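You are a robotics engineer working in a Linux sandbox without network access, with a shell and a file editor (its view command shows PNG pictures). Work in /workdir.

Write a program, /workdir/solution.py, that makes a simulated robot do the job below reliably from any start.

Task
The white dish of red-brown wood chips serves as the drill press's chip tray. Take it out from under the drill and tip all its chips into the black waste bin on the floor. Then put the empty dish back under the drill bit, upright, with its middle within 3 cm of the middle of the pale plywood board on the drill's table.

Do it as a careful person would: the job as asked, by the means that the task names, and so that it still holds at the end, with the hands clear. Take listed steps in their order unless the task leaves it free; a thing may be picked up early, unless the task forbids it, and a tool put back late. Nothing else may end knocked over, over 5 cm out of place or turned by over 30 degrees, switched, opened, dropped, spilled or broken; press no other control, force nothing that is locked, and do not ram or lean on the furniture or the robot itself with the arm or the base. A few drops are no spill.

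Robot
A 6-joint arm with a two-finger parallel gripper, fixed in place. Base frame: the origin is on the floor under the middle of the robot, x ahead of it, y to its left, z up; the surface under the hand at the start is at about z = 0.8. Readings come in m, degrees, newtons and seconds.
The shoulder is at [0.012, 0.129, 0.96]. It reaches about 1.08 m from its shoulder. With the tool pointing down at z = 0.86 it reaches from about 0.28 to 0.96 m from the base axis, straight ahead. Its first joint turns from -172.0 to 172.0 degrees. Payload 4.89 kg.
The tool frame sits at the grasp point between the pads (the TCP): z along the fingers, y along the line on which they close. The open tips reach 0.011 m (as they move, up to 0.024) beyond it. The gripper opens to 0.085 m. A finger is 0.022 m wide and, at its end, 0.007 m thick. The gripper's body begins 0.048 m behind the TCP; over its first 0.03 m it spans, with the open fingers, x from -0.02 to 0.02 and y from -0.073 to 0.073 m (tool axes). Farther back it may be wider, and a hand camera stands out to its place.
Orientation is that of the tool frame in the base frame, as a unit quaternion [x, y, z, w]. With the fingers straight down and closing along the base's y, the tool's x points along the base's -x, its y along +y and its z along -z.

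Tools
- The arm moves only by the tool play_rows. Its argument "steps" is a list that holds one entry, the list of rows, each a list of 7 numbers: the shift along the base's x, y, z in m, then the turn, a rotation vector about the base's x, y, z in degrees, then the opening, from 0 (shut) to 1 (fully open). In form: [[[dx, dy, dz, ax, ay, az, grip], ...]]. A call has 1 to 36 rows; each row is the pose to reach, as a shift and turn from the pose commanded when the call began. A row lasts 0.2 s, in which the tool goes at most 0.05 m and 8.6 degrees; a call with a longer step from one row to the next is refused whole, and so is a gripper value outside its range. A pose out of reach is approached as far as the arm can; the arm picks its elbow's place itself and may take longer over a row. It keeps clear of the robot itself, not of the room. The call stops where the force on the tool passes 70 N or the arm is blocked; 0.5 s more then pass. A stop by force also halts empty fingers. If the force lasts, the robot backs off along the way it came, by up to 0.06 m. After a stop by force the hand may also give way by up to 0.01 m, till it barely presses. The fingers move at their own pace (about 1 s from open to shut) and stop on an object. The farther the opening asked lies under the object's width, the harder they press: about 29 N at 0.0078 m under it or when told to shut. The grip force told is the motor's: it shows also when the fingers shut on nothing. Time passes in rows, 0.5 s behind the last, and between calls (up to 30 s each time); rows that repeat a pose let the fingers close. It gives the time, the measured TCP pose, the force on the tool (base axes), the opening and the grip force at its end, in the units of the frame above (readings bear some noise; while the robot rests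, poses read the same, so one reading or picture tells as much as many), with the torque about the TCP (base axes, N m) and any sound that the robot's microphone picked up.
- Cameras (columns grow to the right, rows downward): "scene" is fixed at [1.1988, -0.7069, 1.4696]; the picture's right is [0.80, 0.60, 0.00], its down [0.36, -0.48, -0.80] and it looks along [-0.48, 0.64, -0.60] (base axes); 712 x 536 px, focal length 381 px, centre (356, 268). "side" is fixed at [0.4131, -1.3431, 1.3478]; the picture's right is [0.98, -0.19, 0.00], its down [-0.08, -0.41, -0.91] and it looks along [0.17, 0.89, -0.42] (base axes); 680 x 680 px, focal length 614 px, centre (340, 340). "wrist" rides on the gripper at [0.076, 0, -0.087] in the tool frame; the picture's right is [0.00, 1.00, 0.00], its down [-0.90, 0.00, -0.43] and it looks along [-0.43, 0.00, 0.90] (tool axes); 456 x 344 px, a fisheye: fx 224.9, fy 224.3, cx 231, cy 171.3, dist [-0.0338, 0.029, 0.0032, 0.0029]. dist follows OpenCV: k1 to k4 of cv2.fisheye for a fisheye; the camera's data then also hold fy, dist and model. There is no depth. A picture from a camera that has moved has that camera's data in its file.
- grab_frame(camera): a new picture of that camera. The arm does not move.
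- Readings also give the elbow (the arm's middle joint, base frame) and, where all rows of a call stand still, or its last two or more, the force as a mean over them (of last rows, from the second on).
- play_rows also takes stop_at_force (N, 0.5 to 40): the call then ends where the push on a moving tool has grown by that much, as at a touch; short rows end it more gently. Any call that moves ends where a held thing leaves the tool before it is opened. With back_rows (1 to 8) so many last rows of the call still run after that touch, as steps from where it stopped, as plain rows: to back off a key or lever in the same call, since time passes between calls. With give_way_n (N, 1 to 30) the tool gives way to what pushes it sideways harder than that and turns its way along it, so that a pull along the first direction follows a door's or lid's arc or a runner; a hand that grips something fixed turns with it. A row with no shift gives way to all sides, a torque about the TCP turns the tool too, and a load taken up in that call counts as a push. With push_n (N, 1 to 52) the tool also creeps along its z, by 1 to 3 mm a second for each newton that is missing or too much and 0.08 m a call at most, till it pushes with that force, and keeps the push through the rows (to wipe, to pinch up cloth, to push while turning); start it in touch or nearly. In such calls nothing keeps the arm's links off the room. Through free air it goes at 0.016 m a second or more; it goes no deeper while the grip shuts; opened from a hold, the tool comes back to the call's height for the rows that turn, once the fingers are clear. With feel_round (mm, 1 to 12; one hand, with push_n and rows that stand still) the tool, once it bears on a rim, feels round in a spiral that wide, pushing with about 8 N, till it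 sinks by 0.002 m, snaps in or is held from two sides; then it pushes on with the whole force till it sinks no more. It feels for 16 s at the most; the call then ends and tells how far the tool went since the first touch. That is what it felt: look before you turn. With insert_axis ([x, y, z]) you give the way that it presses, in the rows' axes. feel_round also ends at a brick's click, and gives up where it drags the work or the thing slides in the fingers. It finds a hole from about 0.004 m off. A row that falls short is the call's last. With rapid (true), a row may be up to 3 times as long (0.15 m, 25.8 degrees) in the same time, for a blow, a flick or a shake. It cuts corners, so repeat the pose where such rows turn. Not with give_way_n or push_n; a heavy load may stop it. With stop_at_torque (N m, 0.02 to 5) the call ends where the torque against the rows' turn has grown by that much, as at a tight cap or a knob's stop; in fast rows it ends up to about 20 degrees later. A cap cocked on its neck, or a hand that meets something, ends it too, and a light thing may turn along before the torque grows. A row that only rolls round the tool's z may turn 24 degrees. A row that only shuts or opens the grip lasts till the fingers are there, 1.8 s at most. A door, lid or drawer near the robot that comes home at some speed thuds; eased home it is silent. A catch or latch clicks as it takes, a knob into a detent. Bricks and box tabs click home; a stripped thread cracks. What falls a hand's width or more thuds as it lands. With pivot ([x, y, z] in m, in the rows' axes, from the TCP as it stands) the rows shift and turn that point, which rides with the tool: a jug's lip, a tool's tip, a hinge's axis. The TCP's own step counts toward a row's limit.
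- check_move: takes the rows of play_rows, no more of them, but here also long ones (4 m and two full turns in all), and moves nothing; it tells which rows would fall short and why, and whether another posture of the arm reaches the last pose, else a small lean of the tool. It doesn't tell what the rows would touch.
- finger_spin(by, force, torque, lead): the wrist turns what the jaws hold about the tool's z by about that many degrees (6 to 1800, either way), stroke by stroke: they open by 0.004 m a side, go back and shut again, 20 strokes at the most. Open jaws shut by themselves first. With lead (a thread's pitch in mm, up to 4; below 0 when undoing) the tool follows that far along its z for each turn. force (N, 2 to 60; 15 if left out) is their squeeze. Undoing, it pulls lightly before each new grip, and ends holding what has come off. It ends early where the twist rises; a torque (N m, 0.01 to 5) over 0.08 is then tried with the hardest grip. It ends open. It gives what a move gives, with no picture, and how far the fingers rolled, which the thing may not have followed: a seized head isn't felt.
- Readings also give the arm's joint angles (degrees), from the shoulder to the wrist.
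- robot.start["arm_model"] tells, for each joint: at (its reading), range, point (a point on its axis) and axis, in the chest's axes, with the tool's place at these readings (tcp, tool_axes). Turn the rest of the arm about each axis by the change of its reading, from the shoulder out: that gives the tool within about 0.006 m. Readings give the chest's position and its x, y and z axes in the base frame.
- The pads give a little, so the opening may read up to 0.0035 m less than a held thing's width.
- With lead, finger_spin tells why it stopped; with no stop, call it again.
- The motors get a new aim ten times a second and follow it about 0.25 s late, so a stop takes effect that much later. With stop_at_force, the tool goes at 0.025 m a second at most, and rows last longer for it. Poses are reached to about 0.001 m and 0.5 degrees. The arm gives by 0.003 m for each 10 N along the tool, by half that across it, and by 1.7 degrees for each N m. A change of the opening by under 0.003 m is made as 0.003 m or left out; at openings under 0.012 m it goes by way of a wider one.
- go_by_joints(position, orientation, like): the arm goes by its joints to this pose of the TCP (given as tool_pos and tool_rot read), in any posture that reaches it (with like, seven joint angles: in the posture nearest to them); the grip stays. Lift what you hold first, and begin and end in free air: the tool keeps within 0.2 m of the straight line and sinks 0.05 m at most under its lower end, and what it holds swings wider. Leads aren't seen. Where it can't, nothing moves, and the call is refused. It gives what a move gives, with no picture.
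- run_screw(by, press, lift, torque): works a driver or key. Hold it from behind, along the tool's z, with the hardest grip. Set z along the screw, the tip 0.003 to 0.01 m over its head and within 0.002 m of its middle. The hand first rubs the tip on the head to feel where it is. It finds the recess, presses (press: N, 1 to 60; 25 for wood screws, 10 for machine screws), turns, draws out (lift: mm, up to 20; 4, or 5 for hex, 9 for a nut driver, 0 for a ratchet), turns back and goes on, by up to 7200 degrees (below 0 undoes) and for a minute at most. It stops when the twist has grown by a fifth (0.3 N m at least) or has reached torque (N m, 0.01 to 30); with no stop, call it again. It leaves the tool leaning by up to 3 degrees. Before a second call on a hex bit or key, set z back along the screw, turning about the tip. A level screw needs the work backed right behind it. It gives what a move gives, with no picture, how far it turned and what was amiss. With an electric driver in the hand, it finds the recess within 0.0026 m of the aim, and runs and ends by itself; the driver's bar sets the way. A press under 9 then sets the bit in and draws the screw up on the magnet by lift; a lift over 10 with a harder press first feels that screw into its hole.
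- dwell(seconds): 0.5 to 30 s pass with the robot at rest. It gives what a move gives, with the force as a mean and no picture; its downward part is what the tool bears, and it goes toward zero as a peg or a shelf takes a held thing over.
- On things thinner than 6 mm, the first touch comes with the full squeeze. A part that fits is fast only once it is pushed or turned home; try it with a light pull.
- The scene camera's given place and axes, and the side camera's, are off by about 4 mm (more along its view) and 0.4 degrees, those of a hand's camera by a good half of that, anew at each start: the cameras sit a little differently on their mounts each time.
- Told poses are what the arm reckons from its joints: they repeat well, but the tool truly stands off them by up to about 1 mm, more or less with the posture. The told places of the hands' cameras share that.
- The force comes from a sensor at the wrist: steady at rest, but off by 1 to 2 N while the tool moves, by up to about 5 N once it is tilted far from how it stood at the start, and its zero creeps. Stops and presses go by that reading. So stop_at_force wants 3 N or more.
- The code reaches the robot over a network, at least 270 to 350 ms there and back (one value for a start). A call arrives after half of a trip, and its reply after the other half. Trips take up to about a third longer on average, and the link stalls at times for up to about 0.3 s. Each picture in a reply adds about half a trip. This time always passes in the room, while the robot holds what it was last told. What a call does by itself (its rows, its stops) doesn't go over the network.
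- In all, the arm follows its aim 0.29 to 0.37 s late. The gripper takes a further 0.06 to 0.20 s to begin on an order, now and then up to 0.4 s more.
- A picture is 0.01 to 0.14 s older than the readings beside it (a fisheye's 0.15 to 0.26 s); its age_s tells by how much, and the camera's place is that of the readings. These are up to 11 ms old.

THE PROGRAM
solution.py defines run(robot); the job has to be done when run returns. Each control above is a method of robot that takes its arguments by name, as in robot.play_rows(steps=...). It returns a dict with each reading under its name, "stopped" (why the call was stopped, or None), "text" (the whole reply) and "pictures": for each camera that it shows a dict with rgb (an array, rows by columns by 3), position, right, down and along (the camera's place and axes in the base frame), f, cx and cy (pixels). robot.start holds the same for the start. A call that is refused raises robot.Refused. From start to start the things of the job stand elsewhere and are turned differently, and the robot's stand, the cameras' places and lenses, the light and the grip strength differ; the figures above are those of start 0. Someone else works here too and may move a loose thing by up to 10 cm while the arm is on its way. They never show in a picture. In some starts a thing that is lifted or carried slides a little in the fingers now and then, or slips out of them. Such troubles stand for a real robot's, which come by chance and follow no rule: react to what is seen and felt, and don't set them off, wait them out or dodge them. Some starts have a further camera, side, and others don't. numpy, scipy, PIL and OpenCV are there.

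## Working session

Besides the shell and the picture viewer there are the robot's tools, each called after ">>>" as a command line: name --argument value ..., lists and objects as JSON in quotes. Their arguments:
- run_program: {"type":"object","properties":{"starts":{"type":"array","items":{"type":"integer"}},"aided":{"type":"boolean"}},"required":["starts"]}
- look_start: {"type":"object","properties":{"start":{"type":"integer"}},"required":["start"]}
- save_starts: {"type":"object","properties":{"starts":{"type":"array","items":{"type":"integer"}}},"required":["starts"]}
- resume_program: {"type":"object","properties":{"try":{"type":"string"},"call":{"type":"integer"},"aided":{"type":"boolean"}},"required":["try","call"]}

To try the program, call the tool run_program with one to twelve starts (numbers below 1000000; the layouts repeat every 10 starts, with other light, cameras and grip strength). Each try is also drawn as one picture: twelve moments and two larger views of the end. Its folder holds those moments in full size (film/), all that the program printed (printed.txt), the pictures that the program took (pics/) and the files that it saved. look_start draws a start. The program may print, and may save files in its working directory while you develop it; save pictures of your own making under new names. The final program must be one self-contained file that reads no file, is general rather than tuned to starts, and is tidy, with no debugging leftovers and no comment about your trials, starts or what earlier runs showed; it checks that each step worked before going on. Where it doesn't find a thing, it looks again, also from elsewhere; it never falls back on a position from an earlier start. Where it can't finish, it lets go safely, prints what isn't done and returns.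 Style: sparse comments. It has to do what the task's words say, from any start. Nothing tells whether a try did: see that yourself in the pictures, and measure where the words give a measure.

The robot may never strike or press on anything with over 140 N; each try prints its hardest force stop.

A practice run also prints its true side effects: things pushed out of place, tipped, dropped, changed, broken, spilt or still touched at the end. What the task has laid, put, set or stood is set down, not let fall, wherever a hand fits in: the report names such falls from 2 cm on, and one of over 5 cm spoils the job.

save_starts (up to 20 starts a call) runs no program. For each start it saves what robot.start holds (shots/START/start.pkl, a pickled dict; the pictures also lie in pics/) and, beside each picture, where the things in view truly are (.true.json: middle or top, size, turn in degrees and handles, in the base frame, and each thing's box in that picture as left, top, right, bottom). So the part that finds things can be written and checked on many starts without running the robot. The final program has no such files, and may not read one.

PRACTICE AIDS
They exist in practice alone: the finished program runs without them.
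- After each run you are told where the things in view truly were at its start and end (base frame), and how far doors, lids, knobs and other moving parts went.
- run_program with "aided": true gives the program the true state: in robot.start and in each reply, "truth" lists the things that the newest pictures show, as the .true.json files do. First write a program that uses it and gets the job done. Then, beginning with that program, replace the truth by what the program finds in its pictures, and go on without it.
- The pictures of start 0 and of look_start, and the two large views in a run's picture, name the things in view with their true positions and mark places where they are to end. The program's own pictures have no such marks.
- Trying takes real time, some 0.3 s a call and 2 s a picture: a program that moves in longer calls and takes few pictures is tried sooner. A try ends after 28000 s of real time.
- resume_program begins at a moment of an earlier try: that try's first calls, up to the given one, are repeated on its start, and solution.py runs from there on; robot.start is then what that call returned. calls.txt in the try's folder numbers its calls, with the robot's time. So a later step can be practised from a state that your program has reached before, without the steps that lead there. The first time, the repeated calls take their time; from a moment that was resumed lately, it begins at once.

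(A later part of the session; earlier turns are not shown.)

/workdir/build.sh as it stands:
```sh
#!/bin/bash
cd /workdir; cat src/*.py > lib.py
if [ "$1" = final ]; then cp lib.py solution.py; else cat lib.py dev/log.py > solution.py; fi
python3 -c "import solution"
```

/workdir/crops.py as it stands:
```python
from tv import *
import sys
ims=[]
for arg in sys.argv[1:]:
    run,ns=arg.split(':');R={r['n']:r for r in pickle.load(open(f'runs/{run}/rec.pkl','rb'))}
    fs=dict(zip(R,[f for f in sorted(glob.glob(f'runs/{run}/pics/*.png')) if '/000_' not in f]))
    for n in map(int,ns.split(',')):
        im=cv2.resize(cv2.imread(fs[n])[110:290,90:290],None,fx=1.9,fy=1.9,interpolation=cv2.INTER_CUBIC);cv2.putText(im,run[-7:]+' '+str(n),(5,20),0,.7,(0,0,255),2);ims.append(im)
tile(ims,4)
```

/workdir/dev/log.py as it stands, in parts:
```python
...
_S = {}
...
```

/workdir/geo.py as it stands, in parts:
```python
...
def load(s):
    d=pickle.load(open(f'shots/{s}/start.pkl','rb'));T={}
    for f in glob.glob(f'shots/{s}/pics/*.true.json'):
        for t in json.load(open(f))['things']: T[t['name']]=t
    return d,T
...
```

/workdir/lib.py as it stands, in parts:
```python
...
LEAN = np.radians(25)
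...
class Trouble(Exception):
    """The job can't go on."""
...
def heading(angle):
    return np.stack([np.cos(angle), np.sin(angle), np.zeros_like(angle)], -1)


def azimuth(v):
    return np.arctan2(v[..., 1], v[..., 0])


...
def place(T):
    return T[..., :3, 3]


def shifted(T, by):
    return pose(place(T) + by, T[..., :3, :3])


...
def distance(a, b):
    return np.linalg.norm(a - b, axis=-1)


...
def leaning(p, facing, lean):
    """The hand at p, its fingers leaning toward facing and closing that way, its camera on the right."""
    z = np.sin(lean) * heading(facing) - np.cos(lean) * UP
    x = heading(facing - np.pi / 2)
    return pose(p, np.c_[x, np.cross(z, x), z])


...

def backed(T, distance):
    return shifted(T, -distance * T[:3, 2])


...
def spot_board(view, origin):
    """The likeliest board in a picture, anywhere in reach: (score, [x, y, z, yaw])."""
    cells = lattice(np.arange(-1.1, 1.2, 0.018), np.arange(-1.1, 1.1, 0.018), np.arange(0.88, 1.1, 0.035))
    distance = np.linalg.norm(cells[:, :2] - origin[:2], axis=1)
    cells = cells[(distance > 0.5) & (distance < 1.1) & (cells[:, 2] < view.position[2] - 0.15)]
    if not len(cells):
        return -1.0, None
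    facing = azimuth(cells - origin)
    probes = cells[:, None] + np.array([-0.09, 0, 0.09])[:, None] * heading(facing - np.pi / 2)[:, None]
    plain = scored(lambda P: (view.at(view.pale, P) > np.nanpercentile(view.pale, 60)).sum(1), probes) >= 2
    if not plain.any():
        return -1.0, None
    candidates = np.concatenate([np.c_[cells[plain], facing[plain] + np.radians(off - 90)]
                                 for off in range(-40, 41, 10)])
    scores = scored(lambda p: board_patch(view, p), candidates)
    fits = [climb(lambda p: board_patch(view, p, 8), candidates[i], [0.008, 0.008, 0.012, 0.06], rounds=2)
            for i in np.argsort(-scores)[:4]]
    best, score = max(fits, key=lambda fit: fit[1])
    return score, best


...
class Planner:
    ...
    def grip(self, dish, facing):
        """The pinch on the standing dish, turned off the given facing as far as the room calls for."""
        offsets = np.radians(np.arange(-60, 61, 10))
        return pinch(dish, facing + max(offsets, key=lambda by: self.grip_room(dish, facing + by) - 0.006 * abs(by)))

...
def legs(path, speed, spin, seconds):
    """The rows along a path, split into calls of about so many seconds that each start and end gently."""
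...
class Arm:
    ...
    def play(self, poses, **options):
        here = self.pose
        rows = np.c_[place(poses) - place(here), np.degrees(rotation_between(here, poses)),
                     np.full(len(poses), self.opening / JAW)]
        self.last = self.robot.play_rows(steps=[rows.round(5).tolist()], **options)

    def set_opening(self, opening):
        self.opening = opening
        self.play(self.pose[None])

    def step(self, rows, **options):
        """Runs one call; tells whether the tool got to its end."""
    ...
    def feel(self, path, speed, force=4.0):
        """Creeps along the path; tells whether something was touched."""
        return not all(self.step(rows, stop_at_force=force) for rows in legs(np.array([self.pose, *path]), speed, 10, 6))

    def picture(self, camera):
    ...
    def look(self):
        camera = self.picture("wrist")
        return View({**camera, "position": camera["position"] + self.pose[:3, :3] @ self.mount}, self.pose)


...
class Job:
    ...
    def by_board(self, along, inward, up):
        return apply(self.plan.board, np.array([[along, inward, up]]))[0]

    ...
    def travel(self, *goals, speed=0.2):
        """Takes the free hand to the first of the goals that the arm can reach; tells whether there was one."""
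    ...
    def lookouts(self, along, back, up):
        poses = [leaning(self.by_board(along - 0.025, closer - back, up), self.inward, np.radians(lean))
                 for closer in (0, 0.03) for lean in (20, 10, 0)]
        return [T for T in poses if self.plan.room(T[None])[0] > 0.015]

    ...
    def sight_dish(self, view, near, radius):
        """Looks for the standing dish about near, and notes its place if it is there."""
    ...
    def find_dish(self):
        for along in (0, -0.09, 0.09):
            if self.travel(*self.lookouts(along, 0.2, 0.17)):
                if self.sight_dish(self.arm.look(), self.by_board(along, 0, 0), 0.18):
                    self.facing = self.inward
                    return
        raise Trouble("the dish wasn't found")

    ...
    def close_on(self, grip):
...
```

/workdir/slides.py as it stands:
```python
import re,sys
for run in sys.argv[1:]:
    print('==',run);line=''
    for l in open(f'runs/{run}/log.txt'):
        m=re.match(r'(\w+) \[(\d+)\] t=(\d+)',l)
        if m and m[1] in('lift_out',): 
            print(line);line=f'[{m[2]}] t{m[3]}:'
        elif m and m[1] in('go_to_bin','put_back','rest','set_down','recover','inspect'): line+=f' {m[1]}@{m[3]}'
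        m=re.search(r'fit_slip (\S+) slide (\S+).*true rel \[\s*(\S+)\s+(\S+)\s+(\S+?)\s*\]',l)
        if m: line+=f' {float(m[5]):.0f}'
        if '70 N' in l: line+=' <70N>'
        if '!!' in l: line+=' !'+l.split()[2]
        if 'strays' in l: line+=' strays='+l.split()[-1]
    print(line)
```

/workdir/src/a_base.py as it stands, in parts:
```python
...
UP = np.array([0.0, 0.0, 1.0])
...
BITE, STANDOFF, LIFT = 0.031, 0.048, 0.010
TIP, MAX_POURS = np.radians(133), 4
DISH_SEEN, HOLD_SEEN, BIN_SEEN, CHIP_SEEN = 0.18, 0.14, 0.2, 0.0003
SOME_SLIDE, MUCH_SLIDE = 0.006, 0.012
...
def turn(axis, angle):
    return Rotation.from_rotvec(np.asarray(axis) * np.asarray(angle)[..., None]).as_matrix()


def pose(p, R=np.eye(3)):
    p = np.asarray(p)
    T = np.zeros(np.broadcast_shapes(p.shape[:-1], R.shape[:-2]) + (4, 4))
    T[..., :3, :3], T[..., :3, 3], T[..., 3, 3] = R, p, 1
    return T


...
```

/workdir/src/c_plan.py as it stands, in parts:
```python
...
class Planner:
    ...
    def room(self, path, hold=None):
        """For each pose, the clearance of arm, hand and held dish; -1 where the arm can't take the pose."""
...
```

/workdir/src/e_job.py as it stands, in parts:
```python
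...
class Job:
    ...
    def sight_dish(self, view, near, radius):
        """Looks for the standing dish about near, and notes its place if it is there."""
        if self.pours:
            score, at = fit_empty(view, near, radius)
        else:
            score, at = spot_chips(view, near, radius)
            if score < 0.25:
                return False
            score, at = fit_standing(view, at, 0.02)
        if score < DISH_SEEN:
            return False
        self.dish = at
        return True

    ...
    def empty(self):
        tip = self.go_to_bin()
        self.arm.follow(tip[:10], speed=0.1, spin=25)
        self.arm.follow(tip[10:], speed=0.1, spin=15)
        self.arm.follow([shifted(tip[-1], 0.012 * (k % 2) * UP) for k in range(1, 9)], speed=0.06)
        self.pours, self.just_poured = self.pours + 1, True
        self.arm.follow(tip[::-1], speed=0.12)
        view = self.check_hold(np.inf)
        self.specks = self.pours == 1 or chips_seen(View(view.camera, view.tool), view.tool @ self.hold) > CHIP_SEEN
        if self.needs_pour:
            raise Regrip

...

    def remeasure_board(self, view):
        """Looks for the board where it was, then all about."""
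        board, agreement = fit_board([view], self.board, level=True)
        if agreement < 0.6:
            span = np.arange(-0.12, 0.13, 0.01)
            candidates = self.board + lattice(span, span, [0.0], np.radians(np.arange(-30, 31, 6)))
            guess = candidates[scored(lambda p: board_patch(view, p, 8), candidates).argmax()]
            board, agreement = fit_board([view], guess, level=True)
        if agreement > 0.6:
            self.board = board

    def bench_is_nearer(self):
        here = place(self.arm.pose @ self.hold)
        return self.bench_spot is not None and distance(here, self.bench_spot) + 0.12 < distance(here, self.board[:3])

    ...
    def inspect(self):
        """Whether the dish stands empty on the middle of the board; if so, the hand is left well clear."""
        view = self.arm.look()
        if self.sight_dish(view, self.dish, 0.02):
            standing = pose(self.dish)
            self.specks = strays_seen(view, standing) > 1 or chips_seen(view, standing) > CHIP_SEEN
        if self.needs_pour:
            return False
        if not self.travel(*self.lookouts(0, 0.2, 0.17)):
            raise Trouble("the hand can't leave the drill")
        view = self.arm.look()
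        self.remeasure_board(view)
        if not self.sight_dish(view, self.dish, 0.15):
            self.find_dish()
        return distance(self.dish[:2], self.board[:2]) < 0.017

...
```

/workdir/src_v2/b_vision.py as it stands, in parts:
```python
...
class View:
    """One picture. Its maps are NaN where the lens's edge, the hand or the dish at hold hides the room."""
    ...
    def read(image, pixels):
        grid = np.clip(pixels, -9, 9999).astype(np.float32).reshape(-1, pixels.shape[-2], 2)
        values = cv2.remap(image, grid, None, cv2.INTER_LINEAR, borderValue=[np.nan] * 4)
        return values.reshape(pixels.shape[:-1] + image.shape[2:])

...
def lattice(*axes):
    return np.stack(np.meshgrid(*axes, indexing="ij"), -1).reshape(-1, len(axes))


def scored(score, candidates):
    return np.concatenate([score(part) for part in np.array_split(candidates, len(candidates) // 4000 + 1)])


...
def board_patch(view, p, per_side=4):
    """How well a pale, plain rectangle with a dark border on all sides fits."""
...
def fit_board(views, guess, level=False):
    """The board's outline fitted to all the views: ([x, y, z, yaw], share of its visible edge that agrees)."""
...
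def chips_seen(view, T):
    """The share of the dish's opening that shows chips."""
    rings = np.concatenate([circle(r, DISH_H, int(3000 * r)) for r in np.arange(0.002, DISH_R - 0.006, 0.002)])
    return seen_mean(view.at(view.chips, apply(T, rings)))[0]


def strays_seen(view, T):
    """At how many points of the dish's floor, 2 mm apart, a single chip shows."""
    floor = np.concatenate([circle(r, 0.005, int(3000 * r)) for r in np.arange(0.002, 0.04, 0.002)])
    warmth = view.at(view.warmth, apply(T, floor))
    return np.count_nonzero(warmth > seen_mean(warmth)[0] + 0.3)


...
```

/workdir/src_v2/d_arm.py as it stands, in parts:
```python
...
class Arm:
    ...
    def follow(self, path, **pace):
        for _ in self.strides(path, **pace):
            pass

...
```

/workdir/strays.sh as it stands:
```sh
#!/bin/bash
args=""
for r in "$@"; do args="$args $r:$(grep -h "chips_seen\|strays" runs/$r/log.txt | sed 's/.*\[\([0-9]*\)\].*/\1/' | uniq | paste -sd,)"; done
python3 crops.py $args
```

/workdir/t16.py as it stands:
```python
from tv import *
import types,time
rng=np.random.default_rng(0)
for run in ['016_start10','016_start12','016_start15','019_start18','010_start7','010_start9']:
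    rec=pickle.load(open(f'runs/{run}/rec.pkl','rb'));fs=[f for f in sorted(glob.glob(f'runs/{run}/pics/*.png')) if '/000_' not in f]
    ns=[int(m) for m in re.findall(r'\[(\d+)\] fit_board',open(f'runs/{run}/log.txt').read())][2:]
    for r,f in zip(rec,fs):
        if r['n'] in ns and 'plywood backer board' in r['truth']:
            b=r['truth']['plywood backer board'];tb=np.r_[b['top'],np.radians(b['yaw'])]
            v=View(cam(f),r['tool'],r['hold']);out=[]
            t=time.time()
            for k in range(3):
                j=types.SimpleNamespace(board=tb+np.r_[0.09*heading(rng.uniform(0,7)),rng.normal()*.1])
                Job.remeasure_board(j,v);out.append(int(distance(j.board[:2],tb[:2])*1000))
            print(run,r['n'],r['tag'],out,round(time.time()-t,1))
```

```bash
cd /workdir && cat > ed.py <<'EOF'
def sub(path, old, new):
    s=open(path).read(); assert s.count(old)==1,(path,old,s.count(old)); open(path,'w').write(s.replace(old,new))
def between(path, a, b, new):
    s=open(path).read(); i=s.index(a); j=s.index(b,i) if b else len(s); open(path,'w').write(s[:i]+new+s[j:])
A,B,C,D,E,L='src/a_base.py','src/b_vision.py','src/c_plan.py','src/d_arm.py','src/e_job.py','dev/log.py'
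EOF
python3 - <<'EOF'
from ed import *
sub(A,"0.2, 0.0003","0.2, 0.0004")
sub(A,"np.radians(133), 4","np.radians(133), 5")
open(C,'a').write('''
    def rolling(self, tip, hold):
        """Poses that roll the hand about its own axis at the end of a tip, toward the side with more room."""
        rolls = []
        for sense in (1, -1):
            roll = tip[-1] @ pose(np.zeros(3), turn(UP, sense * np.radians(np.arange(0, 121, 10))))
            free = self.room(np.r_[tip, roll], hold)[len(tip) + 1:] > 0.03
            rolls.append(roll[:1 + np.cumprod(free).sum()])
        return max(rolls, key=len)
''')
sub(E,"""        self.pours, self.just_poured = self.pours + 1, True
""","""        if self.pours:
            # Single chips cling to the wall until it overhangs.
            roll = self.plan.rolling(tip, self.hold)
            self.arm.follow(roll, spin=35)
            self.arm.follow(roll[::-1], spin=35)
        self.pours, self.just_poured = self.pours + 1, True
""")
sub(E,"chips_seen(View(view.camera, view.tool), view.tool @ self.hold) > CHIP_SEEN","chips_seen(View(view.camera), view.tool @ self.hold) > CHIP_SEEN")
sub(E,"""            standing = pose(self.dish)
            self.specks = strays_seen(view, standing) > 1 or chips_seen(view, standing) > CHIP_SEEN
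""","""            whole, standing = View(view.camera), pose(self.dish)
            self.specks = strays_seen(whole, standing) > 1 or chips_seen(whole, standing) > CHIP_SEEN
""")
between(E,"    def remeasure_board","    def bench_is_nearer",'''    def remeasure_board(self, view):
        """Looks for the board where it was, and all about."""
        span = np.arange(-0.12, 0.13, 0.01)
        about = self.board + lattice(span, span, [0.0], np.radians(np.arange(-30, 31, 6)))
        guesses = self.board, about[scored(lambda p: board_patch(view, p, 8), about).argmax()]
        board, agreement = max((fit_board([view], guess, level=True) for guess in guesses), key=lambda fit: fit[1])
        if agreement > 0.6:
            self.board = board

''')
EOF
./build.sh; python3 t16.py; sed -i 's/0.09\*heading/0.004*heading/; s/rng.normal()\*.1/0/' t16.py; python3 t16.py
```

```text
016_start10 41 put_back [3, 3, 4] 0.9
016_start10 79 put_back [2, 2, 90] 0.9
016_start10 88 inspect [4, 4, 4] 0.8
016_start12 134 put_back [7, 7, 7] 0.9
016_start12 143 inspect [4, 4, 4] 0.4
016_start15 46 put_back [29, 5, 29] 0.5
016_start15 93 put_back [5, 5, 5] 0.5
016_start15 148 put_back [6, 6, 6] 0.4
016_start15 157 inspect [5, 5, 5] 0.4
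019_start18 57 put_back [12, 14, 11] 0.5
019_start18 146 put_back [2, 2, 2] 0.4
019_start18 155 inspect [3, 3, 3] 0.5
010_start7 90 put_back [9, 9, 9] 0.5
010_start7 285 put_back [9, 9, 9] 0.6
010_start7 306 put_back [9, 9, 9] 0.5
010_start7 315 inspect [6, 6, 6] 0.5
010_start9 136 put_back [5, 5, 5] 0.7
010_start9 192 put_back [5, 5, 5] 0.5
010_start9 201 inspect [1, 1, 1] 0.5
016_start10 41 put_back [3, 3, 3] 0.8
016_start10 79 put_back [2, 2, 3] 0.5
016_start10 88 inspect [4, 4, 4] 0.4
016_start12 134 put_back [7, 7, 7] 0.6
016_start12 143 inspect [4, 4, 4] 0.5
016_start15 46 put_back [5, 5, 5] 0.4
016_start15 93 put_back [6, 5, 5] 0.5
016_start15 148 put_back [6, 6, 6] 0.4
016_start15 157 inspect [5, 5, 5] 0.4
019_start18 57 put_back [2, 2, 2] 0.4
019_start18 146 put_back [2, 2, 2] 0.5
019_start18 155 inspect [3, 3, 3] 0.4
010_start7 90 put_back [9, 9, 9] 0.5
010_start7 285 put_back [9, 9, 9] 0.4
010_start7 306 put_back [9, 9, 9] 0.5
010_start7 315 inspect [7, 6, 6] 0.5
010_start9 136 put_back [5, 5, 5] 0.4
010_start9 192 put_back [5, 5, 5] 0.4
010_start9 201 inspect [1, 1, 2] 0.4
```

```bash
cd /workdir && cat > exp/inject.py <<'EOF'


_take, _find_bin, _follow = Job.take, Job.find_bin, Arm.follow
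def _tk(self):
    if not _S.get("t1"):
        _S["t1"] = 1; self.dish = self.dish + 0.09 * heading(self.inward + np.pi / 2 * np.sign(-(self.dish - place(self.plan.board)) @ heading(self.inward + np.pi / 2)))
    return _take(self)
def _fb(self):
    _find_bin(self)
    if not _S.get("b1"):
        _S["b1"] = 1; self.plan.bin = self.plan.bin + 0.1 * heading(np.array(2.0))
def _fo(self, path, **k):
    _follow(self, path, **k)
    if _S.get("tag") == "lift_out" and k.get("speed") == 0.03:
        _S["lifts"] = _S.get("lifts", 0) + 1
        if _S["lifts"] in (1, 3):
            here = self.pose
            self.set_opening(0.03); self.play(np.array([backed(here, d) for d in (.01, .02, .03, .033)])); self.opening = 0; self.play(np.array([backed(here, .033)] * 8)); print("INJECTED", self.last["width"])
Job.take, Job.find_bin, Arm.follow = _tk, _fb, _fo
EOF
cat lib.py dev/log.py exp/inject.py > solution.py
```

```text
(no output)
```

>>> run_program --starts '[22,26]' --aided true

```text
start 22: the program ran to its end; ended at 351 s after 151 calls; force stops 0; side effects: none; picture: runs/023_start22/film.png
truly, at the start (base frame, m): oil dish middle [0.768, 0.447, 0.999], turned 52.0 degrees; waste bin middle [0.81, -0.181, 0.175], turned -146.0 degrees; plywood backer board top [0.726, 0.514, 0.982], turned -45.0 degrees
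truly, at the end (base frame, m): oil dish middle [0.727, 0.517, 0.999], turned 143.0 degrees; waste bin middle [0.81, -0.181, 0.175], turned -146.0 degrees; plywood backer board top [0.725, 0.513, 0.982], turned -45.0 degrees; drill chuck middle [0.742, 0.531, 1.181], turned to 0.0 degrees (shut 0.0, open 360.0); drill press switch middle [0.678, 0.477, 1.332], turned to -25.0 degrees (shut -25.0, open 25.0); quill lock lever middle [0.681, 0.576, 1.28], turned to 70.0 degrees (shut 0.0, open 70.0); drill quill middle [0.742, 0.531, 1.289], slid to 0.0 (shut 0.0, open 0.06); plywood board middle [0.726, 0.512, 0.978], turned -45.0 degrees; grip mat middle [0.742, 0.509, 0.972], its own corners [[0.503, 0.56, 0.972], [0.787, 0.277, 0.972], [0.943, 0.415, 0.972], [0.714, 0.771, 0.972]], 100% lying open; drill press table middle [0.743, 0.522, 0.954], slid to 0.0 (shut 0.0, open 0.04); feed handle middle [0.853, 0.491, 1.327], turned to 0.0 degrees (shut 0.0, open 170.0)
truly, parts that move: drill press switch turns from -25 (shut) to 25 (open) degrees: -25 at the start, -25 to -25 on the way, -25 at the end; quill lock lever turns from 0 (shut) to 70 (open) degrees: 70 at the start, 70 to 70 on the way, 70 at the end; drill quill slides from 0 (shut) to 60 (open) mm: 0 at the start, 0 to 0 on the way, 0 at the end; drill chuck turns from 0 (shut) to 360 (open) degrees: 0 at the start, 0 to 0 on the way, 0 at the end; feed handle turns from 0 (shut) to 170 (open) degrees: 0 at the start, 0 to 0 on the way, 0 at the end; drill press table slides from 0 (shut) to 40 (open) mm: 0 at the start, 0 to 0 on the way, 0 at the end; table crank turns from 0 (shut) to 1800 (open) degrees: 0 at the start, 0 to 0.1 on the way, 0.1 at the end; support roller turns from 0 (shut) to 360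 (open) degrees: -0 at the start, -0 to -0 on the way, -0 at the end
   [149] strays_seen 0
END t=350 calls 151

start 26: the program ran to its end; ended at 341 s after 149 calls; force stops 0; side effects: none; picture: runs/023_start26/film.png
truly, at the start (base frame, m): oil dish middle [0.702, 0.475, 0.999], turned -84.0 degrees; waste bin middle [0.61, -0.323, 0.175], turned -5.0 degrees; plywood backer board top [0.655, 0.514, 0.982], turned -45.0 degrees; drill press switch middle [0.608, 0.477, 1.332], turned to -25.0 degrees (shut -25.0, open 25.0)
truly, at the end (base frame, m): oil dish middle [0.657, 0.513, 0.999], turned 10.0 degrees; waste bin middle [0.61, -0.323, 0.175], turned -5.0 degrees; plywood backer board top [0.656, 0.514, 0.982], turned -46.0 degrees; drill chuck middle [0.672, 0.531, 1.181], turned to 0.0 degrees (shut 0.0, open 360.0); drill press switch middle [0.608, 0.477, 1.332], turned to -25.0 degrees (shut -25.0, open 25.0); quill lock lever middle [0.61, 0.576, 1.28], turned to 70.0 degrees (shut 0.0, open 70.0); drill quill middle [0.672, 0.531, 1.289], slid to 0.0 (shut 0.0, open 0.06); plywood board middle [0.657, 0.513, 0.978], turned -46.0 degrees; grip mat middle [0.672, 0.509, 0.972], its own corners [[0.433, 0.561, 0.972], [0.717, 0.277, 0.972], [0.873, 0.416, 0.972], [0.644, 0.771, 0.972]], 100% lying open; drill press table middle [0.672, 0.522, 0.954], slid to 0.0 (shut 0.0, open 0.04); feed handle middle [0.782, 0.491, 1.327], turned to 0.0 degrees (shut 0.0, open 170.0)
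truly, parts that move: drill press switch turns from -25 (shut) to 25 (open) degrees: -25 at the start, -25 to -25 on the way, -25 at the end; quill lock lever turns from 0 (shut) to 70 (open) degrees: 70 at the start, 70 to 70 on the way, 70 at the end; drill quill slides from 0 (shut) to 60 (open) mm: 0 at the start, 0 to 0 on the way, 0 at the end; drill chuck turns from 0 (shut) to 360 (open) degrees: 0 at the start, 0 to 0 on the way, 0 at the end; feed handle turns from 0 (shut) to 170 (open) degrees: 0 at the start, 0 to 0 on the way, 0 at the end; drill press table slides from 0 (shut) to 40 (open) mm: 0 at the start, 0 to 0 on the way, 0 at the end; table crank turns from 0 (shut) to 1800 (open) degrees: 0 at the start, 0 to 0.1 on the way, 0.1 at the end; support roller turns from 0 (shut) to 360 (open) degrees: -0 at the start, -0 to -0 on the way, -0 at the end
   [147] strays_seen 0
END t=340 calls 149
```

```bash
cd /workdir; grep -v "fit_slip" runs/023_start22/log.txt | cut -c1-130 | head -90; python3 slides.py 023_start26; grep "chips_seen\|recover\|INJ" runs/023_start26/log.txt
```

```text
   [0] fit_mount [-0.875 -2.875 -0.125]
find_board [1] t=2 [ 0.457 -0.125  1.265]
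   [1] spot_board 0.54 [ 0.726   0.486   0.997  -0.8646] err [  0. -28.  15.]
   [3] spot_board 0.61 [ 0.74    0.524   0.979  -0.8007] err [14. 10. -3.]
   [3] fit_board 1.00 [ 0.7281  0.5169  0.981  -0.7935] err [ 2.1  2.9 -1. ]
   [5] fit_board 1.00 [ 0.7274  0.5166  0.9814 -0.7916] err [ 1.4  2.6 -0.6]
   [5] is_bare True
find_bin [5] t=12 [0.568 0.394 1.15 ]
   [7] spot_bin 0.49 [ 0.8087 -0.1712  0.    ] err [-1.3  9.8]
   [7] spot_chips 0.99 [0.7674 0.4466 0.9814] err [-0.6 -0.4]
   [7] fit_standing 0.63 [0.7662 0.4476 0.9814] err [-1.8  0.6]
take [7] t=12 [0.568 0.394 1.15 ]
   [9] spot_chips 0.00 [0.6829 0.4917 0.9814] err [-85.1  44.7]
   [9] spot_chips 0.99 [0.7629 0.4467 0.9814] err [-5.1 -0.3]
   [9] fit_standing 0.69 [0.7659 0.4482 0.9814] err [-2.1  1.2]
   [11] spot_chips 1.00 [0.7659 0.4482 0.9814] err [-2.1  1.2]
   [11] fit_standing 0.59 [0.7662 0.4487 0.9814] err [-1.8  1.7]
   [13] spot_chips 1.00 [0.7712 0.4437 0.9814] err [ 3.2 -3.3]
   [13] fit_standing 0.39 [0.7667 0.4479 0.9814] err [-1.3  0.9]
close_on [13] t=21 [0.72  0.404 1.052]
lift_out [18] t=32 [0.733 0.414 1.008]
INJECTED 0.0
   !! lift_out Lost 
recover [23] t=43 [0.712 0.393 1.019]
   [26] spot_chips 1.00 [0.7689 0.4445 0.9814] err [ 2.9 -1.5]
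   [26] fit_standing 0.38 [0.7634 0.4485 0.9814] err [-2.6  2.5]
take [26] t=47 [0.701 0.382 1.05 ]
   [28] spot_chips 1.00 [0.7684 0.4435 0.9814] err [ 2.4 -2.5]
   [28] fit_standing 0.41 [0.7649 0.4475 0.9814] err [-1.1  1.5]
close_on [28] t=49 [0.716 0.403 1.052]
lift_out [33] t=60 [0.731 0.414 1.008]
empty [38] t=67 [0.662 0.345 1.058]
go_to_bin [38] t=67 [0.662 0.345 1.058]
   pour [0.22  0.025] [260. -40.] way 0.88
   [40] spot_bin 0.28 [ 0.8084 -0.1715  0.    ] err [-1.6  9.5]
   pour [0.38  0.025] [250.  40.] way 0.39
   [42] spot_bin 0.49 [ 0.8096 -0.1752  0.    ] err [-0.4  5.8]
   [44] spot_bin 0.43 [ 0.7896 -0.1677  0.    ] err [-20.4  13.3]
   !! empty Regrip 
rest [49] t=103 [ 0.741 -0.05   0.724]
set_down [53] t=111 [0.599 0.23  0.847]
   [54] stopped in row 18: the force on the tool changed by as much as was asked; the commanded po [-1.0, 0.3, 0.0] 0.0056 []
take [56] t=121 [0.597 0.25  0.87 ]
   [58] fit_standing 0.56 [0.6047 0.1846 0.7994] err [-0.3 -1.4]
close_on [58] t=124 [0.646 0.237 0.871]
lift_out [63] t=136 [0.634 0.222 0.826]
INJECTED 0.0
   !! lift_out Lost 
recover [68] t=146 [0.634 0.222 0.876]
   [71] fit_standing 0.65 [0.6033 0.185  0.7994] err [-0.7  0. ]
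take [71] t=150 [0.643 0.233 0.907]
   [73] fit_standing 0.58 [0.6033 0.1848 0.7994] err [-0.7 -0.2]
close_on [73] t=153 [0.643 0.237 0.871]
   [76] stopped in row 9: the force on the tool changed by as much as was asked; the commanded pos [-0.7, -0.4, 0.2] 0.0099 []
lift_out [80] t=168 [0.632 0.222 0.826]
empty [83] t=172 [0.632 0.222 0.877]
go_to_bin [83] t=172 [0.632 0.222 0.877]
   pour [0.34 0.  ] [250.  80.] way 0.50
   [85] spot_bin 0.35 [ 0.8046 -0.1765  0.    ] err [-5.4  4.5]
   [87] spot_bin 0.39 [ 0.7984 -0.1802  0.    ] err [-11.6   0.8]
   [89] spot_bin 0.33 [ 0.8059 -0.1827  0.    ] err [-4.1 -1.7]
   pour [0.34  0.025] [250.  80.] way 0.01
   [91] spot_bin 0.33 [ 0.7984 -0.1815  0.    ] err [-11.6  -0.5]
   [100] chips_seen 0.0005
   !! empty Regrip 
rest [100] t=224 [ 0.674 -0.095  0.683]
set_down [104] t=233 [0.573 0.214 0.843]
   [105] stopped in row 15: the force on the tool changed by as much as was asked; the commanded po [-0.8, 0.8, 0.1] 0.0064 []
take [107] t=242 [0.557 0.231 0.872]
   [109] fit_standing 0.55 [0.6089 0.1836 0.7994] err [-0.1 -0.4]
close_on [109] t=246 [0.604 0.25  0.871]
   [112] stopped in row 7: the force on the tool changed by as much as was asked; the commanded pos [-0.7, 0.1, -1.1] 0.0099 []
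lift_out [116] t=261 [0.607 0.23  0.827]
empty [119] t=265 [0.606 0.23  0.877]
go_to_bin [119] t=265 [0.606 0.23  0.877]
   pour [0.34  0.025] [250.  80.] way 0.52
   [121] spot_bin 0.42 [ 0.7996 -0.1765  0.    ] err [-10.4   4.5]
   [123] spot_bin 0.48 [ 0.8009 -0.1815  0.    ] err [-9.1 -0.5]
   [125] spot_bin 0.33 [ 0.8009 -0.1815  0.    ] err [-9.1 -0.5]
   [134] chips_seen 0.0000
put_back [134] t=314 [ 0.666 -0.093  0.683]
   [142] fit_board 1.00 [ 0.7268  0.5166  0.9814 -0.8058] err [ 1.8  3.6 -0.6]
   [142] fit_board 1.00 [ 0.7268  0.5167  0.9814 -0.8068] err [ 1.8  3.7 -0.6]
set_down [145] t=339 [0.695 0.486 1.016]
   [146] stopped in row 10: the force on the tool changed by as much as was asked; the commanded po [0.6, 0.4, 1.3] 0.006 []
inspect [148] t=346 [0.681 0.471 1.055]
   [149] fit_standing 0.49 [0.7267 0.5185 0.9814] err [-0.3  1.5]
   [149] strays_seen 0
   [149] chips_seen 0.0000
   [151] fit_board 0.97 [ 0.726   0.5162  0.9814 -0.8   ] err [ 1.   3.2 -0.6]
== 023_start26
 28
[18] t32: !Lost recover@42 28
[33] t59: 28 28 go_to_bin@67 27 28 28 28 28 28 !Regrip rest@108 28 28 set_down@118 29
[68] t143: !Lost recover@153 28
[84] t172: 28 go_to_bin@176 29 28 28 28 !Regrip rest@220 28 29 set_down@230 28
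[116] t257: 28 go_to_bin@261 28 28 28 29 put_back@304 28 28 28 29 28 set_down@329 inspect@337 strays=0
INJECTED 0.0
recover [23] t=42 [0.63  0.401 1.019]
INJECTED 0.0
recover [73] t=153 [0.582 0.177 0.878]
   [100] chips_seen 0.0024
   [132] chips_seen 0.0000
   [147] chips_seen 0.0000
```

```bash
cd /workdir && ./strays.sh 023_start22 023_start26; grep -h " pour " runs/02[03]*/log.txt | tr -s ' ' | tr '\n' ';'; python3 - <<'EOF'
from tv import *
run='runs/023_start22'
R={r['n']:r for r in pickle.load(open(f'{run}/rec.pkl','rb'))};fs=dict(zip(R,[f for f in sorted(glob.glob(f'{run}/pics/*.png')) if '/000_' not in f]))
z=cv2.imread('pics/z.png')
ims=[cv2.resize(cv2.imread(fs[n]),None,fx=1.66,fy=1.66,interpolation=cv2.INTER_CUBIC) for n in (44,134)]
row=np.hstack(ims);row=cv2.resize(row,(z.shape[1],row.shape[0]))
cv2.imwrite('pics/z.png',np.vstack([z,row]))
EOF
```

```text
 pour [0.34 0.025] [250. 40.] way 0.81; pour [0.3 0.025] [250. 40.] way 0.53; pour [0.3 0.025] [250. 40.] way 0.53; pour [0.3 0.025] [250. 40.] way 0.85; pour [0.18 0. ] [250. 0.] way 0.91; pour [0.18 0. ] [250. 0.] way 0.63; pour [0.18 0. ] [250. 0.] way 0.63; pour [0.18 0. ] [250. 0.] way 0.63; pour [0.26 0. ] [260. -40.] way 1.01; pour [0.34 0. ] [260. -40.] way 0.42; pour [0.38 0.025] [210. 80.] way 0.85; pour [0.34 0.025] [210. 80.] way 0.60; pour [0.22 0. ] [170. 80.] way 1.04; pour [0.22 0. ] [160. -40.] way 0.39; pour [0.22 0. ] [170. 80.] way 0.19; pour [0.22 0. ] [160. -80.] way 0.77; pour [0.22 0.025] [260. -40.] way 0.88; pour [0.38 0.025] [250. 40.] way 0.39; pour [0.34 0. ] [250. 80.] way 0.50; pour [0.34 0.025] [250. 80.] way 0.01; pour [0.34 0.025] [250. 80.] way 0.52; pour [0.18 0. ] [250. -40.] way 0.89; pour [0.18 0. ] [250. 0.] way 0.56; pour [0.18 0. ] [250. 0.] way 0.62; pour [0.18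 0. ] [250. 0.] way 0.63;
```

View /workdir/pics/z.png

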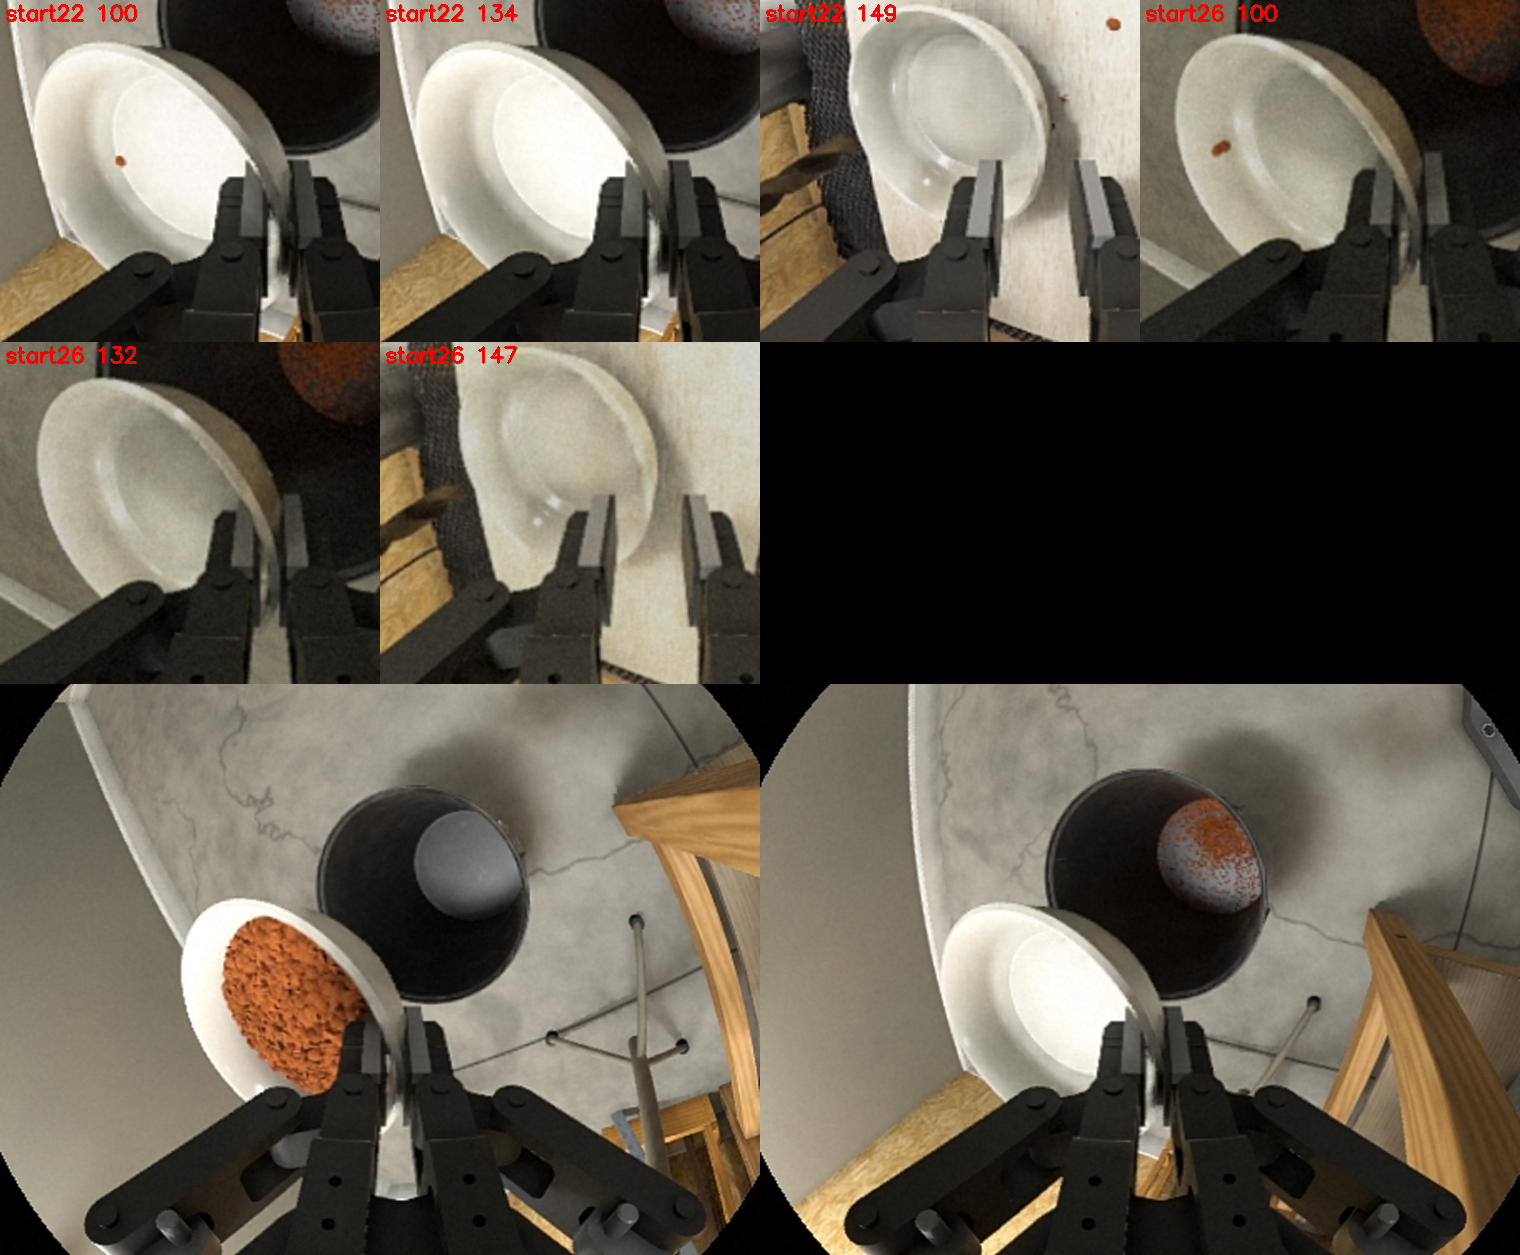

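```bash
cd /workdir && ./build.sh final && awk 'length>120{print FILENAME": "FNR": "length}' solution.py; python3 -m pyflakes solution.py 2>&1 | head; python3 - <<'EOF'
import re,ast
s=open('solution.py').read()
names=set(re.findall(r'def (\w+)',s))|set(re.findall(r'\b[A-Z][A-Z_]{2,}\b',s))
print([n for n in names if len(re.findall(r'\b'+n+r'\b',s))<2])
EOF
sed -n '/^class Job/,$p' solution.py | sed -n '1,30p;100,400p'
```

```text
solution.py: 635: 121
solution.py: 855: 121
python3.13: No module named pyflakes
['INTER_LINEAR']
class Job:
    def __init__(self, robot):
        self.robot, self.arm, self.plan = robot, Arm(robot), Planner(robot.start)
        self.board = None
        self.bench_spot = None
        self.dish = self.facing = None
        self.hold, self.slide = None, 0.0
        self.pours = 0
        self.just_poured, self.specks = False, True

    def by_board(self, along, inward, up):
        return apply(self.plan.board, np.array([[along, inward, up]]))[0]

    @property
    def inward(self):
        return azimuth(self.plan.board[:3, 1])

    @property
    def needs_pour(self):
        return self.specks and self.pours < MAX_POURS

    def way_to(self, goal):
        return self.plan.route(self.arm.pose, goal, self.hold)

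    def travel(self, *goals, speed=0.2):
        """Takes the free hand to the first of the goals that the arm can reach; tells whether there was one."""
        for goal in goals:
            way = self.way_to(goal)
            if way is not None and all(self.arm.step(rows) for rows in legs(way, speed, 30.0, 5.0)):
                return True
        self.dish = at
        return True

    def find_dish(self):
        for along in (0, -0.09, 0.09):
            if self.travel(*self.lookouts(along, 0.2, 0.17)):
                if self.sight_dish(self.arm.look(), self.by_board(along, 0, 0), 0.18):
                    self.facing = self.inward
                    return
        raise Trouble("the dish wasn't found")

    # ------------------------------------------------------------ gripping

    def take(self):
        """Comes up to the dish in stages, with a look after each, and grips it."""
        for stage in range(12):
            grip = self.plan.grip(self.dish, self.facing)
            ready = backed(grip, STANDOFF)
            off = distance(place(self.arm.pose), place(ready))
            if stage and off < 0.005:
                if self.close_on(grip):
                    return
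            else:
                perch = shifted(ready, 0.03 * UP - 0.05 * heading(azimuth(grip[:3, 2])))
                if not self.travel(ready if off < 0.085 else perch, speed=0.12):
                    raise Trouble("the hand can't get to the dish")
            view = self.arm.look()
            radii = [0.13] if self.pours else [0.02, 0.13]
            if not any(self.sight_dish(view, self.dish, radius) for radius in radii):
                self.find_dish()
        raise Trouble("the dish couldn't be gripped")

    def close_on(self, grip):
        ready = backed(grip, STANDOFF)
        if not self.arm.feel([ready, backed(grip, BITE - 0.009)], 0.025):
            self.arm.set_opening(SLIM)
            if self.sink_to(grip):
                self.arm.set_opening(0)
                if self.arm.pinching and fit_slip(self.arm.look(), 0.0)[0] > HOLD_SEEN:
                    self.hold, self.slide = IDEAL_HOLD, 0.0
                    return True
            self.arm.set_opening(STRADDLE)
        self.arm.follow([ready], speed=0.04)
        return False

    def sink_to(self, grip):
        """Runs the inner pad down the wall, so that few chips get caught behind it; tells whether it got there."""
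        def way_left():
            return (place(grip) - place(self.arm.pose)) @ grip[:3, 2]

        for outward in (0.003, 0.001, 0.0):
            goal = shifted(grip, outward * grip[:3, 1])
            if self.arm.feel([backed(goal, way_left()), goal], 0.012, force=5.0):
                self.arm.follow([backed(self.arm.pose, 0.0015)], speed=0.02)
            if way_left() < 0.004:
                return True
        return False

    def check_hold(self, limit):
        """Measures how the dish lies in the fingers; gives the view past it."""
        view = self.arm.look()
        score, slip = fit_slip(view, self.slide)
        if score > HOLD_SEEN:
            self.hold, self.slide = slid_hold(slip), slip[0]
        if self.slide > limit:
            raise Regrip
        return View(view.camera, view.tool, self.hold)

    def held_at(self, spot, facing):
        return pose(spot, turn(UP, facing)) @ np.linalg.inv(self.hold)

    def over_table(self):
        return (place(self.arm.pose @ self.hold) - place(self.plan.board)) @ heading(self.inward) > -0.12

    def lift_out(self):
        """Lifts the dish; from the drill's table it is first drawn out low, under the bit."""
        start = self.arm.pose
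        self.arm.follow([shifted(start, LIFT * UP)], speed=0.03)
        if self.over_table():
            depth = (self.dish - place(self.plan.board)) @ heading(self.inward)
            back = heading(self.inward)
            self.arm.follow([shifted(start, LIFT * UP - max(depth + 0.05, 0) * back)], speed=0.06)
            self.check_hold(SOME_SLIDE)
            self.arm.follow([shifted(self.arm.pose, 0.04 * UP - 0.07 * back)], speed=0.08)
        else:
            self.arm.follow([shifted(start, 0.05 * UP)], speed=0.08)
        self.check_hold(SOME_SLIDE)

    def set_down(self, spot, facing):
        """Lowers the dish from just over the spot until it stands, lets go and draws the fingers out."""
        if not self.arm.feel([self.held_at(spot - 0.018 * UP, facing)], 0.008):
            raise Trouble("nothing was felt under the dish")
        standing = self.arm.pose @ self.hold
        self.dish, self.facing = np.r_[place(standing)[:2], spot[2]], azimuth(standing[:3, 0])
        self.hold = None
        self.arm.set_opening(STRADDLE)
        self.arm.follow([backed(self.arm.pose, STANDOFF - self.slide)], speed=0.04)
        # The inner pad holds some chips back during a pour, so the next grip goes elsewhere on the rim.
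        if self.just_poured:
            self.just_poured = False
            self.facing = max(self.facing + np.radians([-45, 45]), key=lambda f: self.plan.grip_room(self.dish, f))

    def rest(self):
        """Stands the dish on the nearest free place."""
        here = self.arm.pose @ self.hold
        along = (place(here) - place(self.plan.board)) @ self.plan.board[:3, 0]
        options = [(self.by_board(np.clip(along, -0.1, 0.1), -0.035, 0), self.inward + offset)
                   for offset in np.radians([0, 30, -30])]
        if self.bench_spot is not None:
            options += [(self.bench_spot, azimuth(here[:3, 0]) + offset) for offset in np.radians(np.arange(0, 360, 20))]

        def effort(option):
            return distance(option[0], place(here)) + 0.05 * abs(wrap(option[1] - azimuth(here[:3, 0])))

        for spot, facing in sorted(options, key=effort):
            roomy = self.plan.grip_room(spot, facing) > 0.012
            way = self.way_to(self.held_at(spot + 0.02 * UP, facing)) if roomy else None
            if way is not None:
                for _ in self.arm.strides(way, seconds=3):
                    self.check_hold(np.inf)
                self.set_down(spot, facing)
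                return
        raise Trouble("no place to stand the dish could be reached")

    def recover(self):
        """After the dish has slipped out: looks for it on the surface below."""
        below = place(self.arm.pose @ self.hold)
        self.facing = azimuth(self.arm.pose[:3, 2])
        on_table = self.over_table()
        self.hold = None
        self.arm.set_opening(STRADDLE)
        self.arm.follow([backed(self.arm.pose, 0.035)], speed=0.04)
        below[2] = place(self.plan.board)[2] - (0 if on_table else BENCH_BELOW_BOARD)
        if not self.sight_dish(self.arm.look(), below, 0.13):
            self.find_dish()

    # ------------------------------------------------------------ emptying

    def sight_bin(self, view):
        if distance(view.position[:2], self.plan.bin[:2]) > 0.35:
            return False
        score, at = spot_bin([view], self.plan.bin, 0.16)
        if score > BIN_SEEN:
            self.plan.bin = at
        return score > BIN_SEEN

    def go_to_bin(self):
        """Carries the dish over the bin, as the hand camera sees it; gives the poses that tip it there."""
        for _ in range(6):
            aim = self.plan.bin
            way, tip = self.plan.pour(self.arm.pose, self.hold)
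            for _ in self.arm.strides(way, seconds=1.6):
                seen = self.sight_bin(self.check_hold(SOME_SLIDE))
                if distance(self.plan.bin, aim) > 0.02:
                    break
            else:
                if seen:
                    return tip
                self.find_bin()
        raise Trouble("the bin wasn't seen under the dish")

    def empty(self):
        tip = self.go_to_bin()
        self.arm.follow(tip[:10], speed=0.1, spin=25)
        self.arm.follow(tip[10:], speed=0.1, spin=15)
        self.arm.follow([shifted(tip[-1], 0.012 * (k % 2) * UP) for k in range(1, 9)], speed=0.06)
        if self.pours:
            # Single chips cling to the wall until it overhangs.
            roll = self.plan.rolling(tip, self.hold)
            self.arm.follow(roll, spin=35)
            self.arm.follow(roll[::-1], spin=35)
        self.pours, self.just_poured = self.pours + 1, True
        self.arm.follow(tip[::-1], speed=0.12)
        view = self.check_hold(np.inf)
        self.specks = self.pours == 1 or chips_seen(View(view.camera), view.tool @ self.hold) > CHIP_SEEN
        if self.needs_pour:
            raise Regrip

    # ------------------------------------------------------------ putting back

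    def remeasure_board(self, view):
        """Looks for the board where it was, and all about."""
        span = np.arange(-0.12, 0.13, 0.01)
        about = self.board + lattice(span, span, [0.0], np.radians(np.arange(-30, 31, 6)))
        guesses = self.board, about[scored(lambda p: board_patch(view, p, 8), about).argmax()]
        board, agreement = max((fit_board([view], guess, level=True) for guess in guesses), key=lambda fit: fit[1])
        if agreement > 0.6:
            self.board = board

    def bench_is_nearer(self):
        here = place(self.arm.pose @ self.hold)
        return self.bench_spot is not None and distance(here, self.bench_spot) + 0.12 < distance(here, self.board[:3])

    def put_back(self):
        facing = self.inward
        way = self.way_to(self.held_at(self.by_board(0, -0.15, 0.05), facing))
        if way is None:
            raise Trouble("no way back to the drill")
        for _ in self.arm.strides(way, seconds=1.6):
            view = self.check_hold(SOME_SLIDE if self.bench_is_nearer() else np.inf)
        self.remeasure_board(view)
        middle = self.board[:3]
        self.arm.follow([self.held_at(middle + LIFT * UP - 0.05 * heading(facing), facing)], speed=0.08)
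        self.check_hold(MUCH_SLIDE)
        level = self.held_at(middle + LIFT * UP - 0.05 * heading(facing), facing)
        if self.arm.feel([level, shifted(level, 0.05 * heading(facing))], 0.025, force=6.0):
            self.arm.follow([level], speed=0.04)
            raise Regrip
        self.set_down(middle, facing)

    def inspect(self):
        """Whether the dish stands empty on the middle of the board; if so, the hand is left well clear."""
        view = self.arm.look()
        if self.sight_dish(view, self.dish, 0.02):
            whole, standing = View(view.camera), pose(self.dish)
            self.specks = strays_seen(whole, standing) > 1 or chips_seen(whole, standing) > CHIP_SEEN
        if self.needs_pour:
            return False
        if not self.travel(*self.lookouts(0, 0.2, 0.17)):
            raise Trouble("the hand can't leave the drill")
        view = self.arm.look()
        self.remeasure_board(view)
        if not self.sight_dish(view, self.dish, 0.15):
            self.find_dish()
        return distance(self.dish[:2], self.board[:2]) < 0.017

    def work(self):
        self.arm.set_opening(STRADDLE)
        view = self.find_board()
        self.find_bin()
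        self.facing = self.inward
        if not self.sight_dish(view, place(self.plan.board), 0.2):
            self.find_dish()
        for _ in range(30):
            try:
                if self.hold is not None:
                    self.rest()
                self.take()
                self.lift_out()
                if self.needs_pour:
                    self.empty()
                self.put_back()
                if self.inspect():
                    return
            except Regrip:
                pass
            except Lost:
                self.recover()
        raise Trouble("the dish won't stay in the fingers")

    def give_up(self):
        if self.hold is not None:
            self.rest()
        self.travel(*self.lookouts(0, 0.27, 0.25))


def run(robot):
    job = Job(robot)
    try:
        job.work()
        if job.specks:
            print("Not done: a few chips still cling to the dish.")
    except (Trouble, robot.Refused) as trouble:
        chips = "chips are left in the dish, and " if job.specks else ""
        print(f"Not done: {chips}the dish isn't back on the middle of the board: {trouble}.")
        try:
            if job.plan.board is not None:
                job.give_up()
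        except (Trouble, Lost, robot.Refused):
            print("The dish couldn't be stood down safely.")
```

```bash
cd /workdir && python3 - <<'EOF'
from ed import *
between(E,"    def find_dish","    # ------------------------------------------------------------ gripping",'''    def find_dish(self):
        """Looks over the drill's table and the bench, first where the dish was last."""
        stations = [(self.by_board(along, 0, 0), self.lookouts(along, 0.2, 0.17)) for along in (0, -0.09, 0.09)]
        if self.dish is not None:
            if self.dish[2] < self.board[2] - 0.1:
                for side in (0, 120, 240):
                    facings = self.facing + np.radians(side + np.array([0, 40, -40]))
                    goals = [leaning(self.dish + 0.16 * UP - 0.1 * heading(f), f, LEAN / 2) for f in facings]
                    stations.append((self.dish, [T for T in goals if self.plan.room(T[None])[0] > 0.015]))
            stations.sort(key=lambda station: distance(station[0], self.dish))
        for near, goals in stations:
            if self.travel(*goals) and self.sight_dish(self.arm.look(), near, 0.18):
                self.facing = azimuth(self.arm.pose[:3, 0]) + np.pi / 2
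                return
        raise Trouble("the dish wasn't found")

''')
sub(E,"""                if self.close_on(grip):
                    return
""","""                if self.close_on(grip):
                    return
                self.facing = azimuth(grip[:3, 2]) + next(sidesteps)
""")
sub(E,"        for stage in range(12):\n","        sidesteps = itertools.cycle(np.radians([-20, 30, -30, 20]))\n        for stage in range(16):\n")
sub(E,"""            options += [(self.bench_spot, azimuth(here[:3, 0]) + offset) for offset in np.radians(np.arange(0, 360, 20))]
""","""            options += [(self.bench_spot, azimuth(here[:3, 0]) + offset) for offset in np.radians(range(0, 360, 20))]
""")
sub(D,"""        return not all(self.step(rows, stop_at_force=force) for rows in legs(np.array([self.pose, *path]), speed, 10, 6))
""","""        calls = legs(np.array([self.pose, *path]), speed, 10, 6)
        return not all(self.step(rows, stop_at_force=force) for rows in calls)
""")
sub(E,"""        self.just_poured, self.specks = False, True
""","""        self.just_poured = False
        self.chips_left = True
""")
s=open(E).read().replace("specks","chips_left");open(E,'w').write(s)
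sub(E,"""        self.chips_left = self.pours == 1 or chips_seen(View(view.camera), view.tool @ self.hold) > CHIP_SEEN
""","""        self.chips_left = self.pours == 1 or chips_seen(View(view.camera), view.tool @ self.hold) > CHIP_SEEN
""")
sub(B,"""    distance = np.linalg.norm(cells[:, :2] - origin[:2], axis=1)
    cells = cells[(distance > 0.5) & (distance < 1.1) & (cells[:, 2] < view.position[2] - 0.15)]
""","""    reach = distance(cells[:, :2], origin[:2])
    cells = cells[(reach > 0.5) & (reach < 1.1) & (cells[:, 2] < view.position[2] - 0.15)]
""")
sub(A,"""def backed(T, distance):
    return shifted(T, -distance * T[:3, 2])""","""def backed(T, by):
    return shifted(T, -by * T[:3, 2])""")
EOF
./build.sh && awk 'length>120{print FILENAME": "FNR": "length}' lib.py
cat > exp/inject.py <<'EOF'


_sight = Job.sight_dish
def _sd(self, view, near, radius):
    if self.pours == 1 and _S.get("blind", 0) < 2:
        _S["blind"] = _S.get("blind", 0) + 1; print("BLIND"); return False
    return _sight(self, view, near, radius)
_sink = Job.sink_to
def _sk(self, grip):
    r = _sink(self, grip)
    if _S.get("fails", 0) < 2:
        _S["fails"] = _S.get("fails", 0) + 1; print("FAILED"); return False
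    return r
Job.sight_dish, Job.sink_to = _sd, _sk
EOF
cat lib.py dev/log.py exp/inject.py > solution.py
```

```text
(no output)
```

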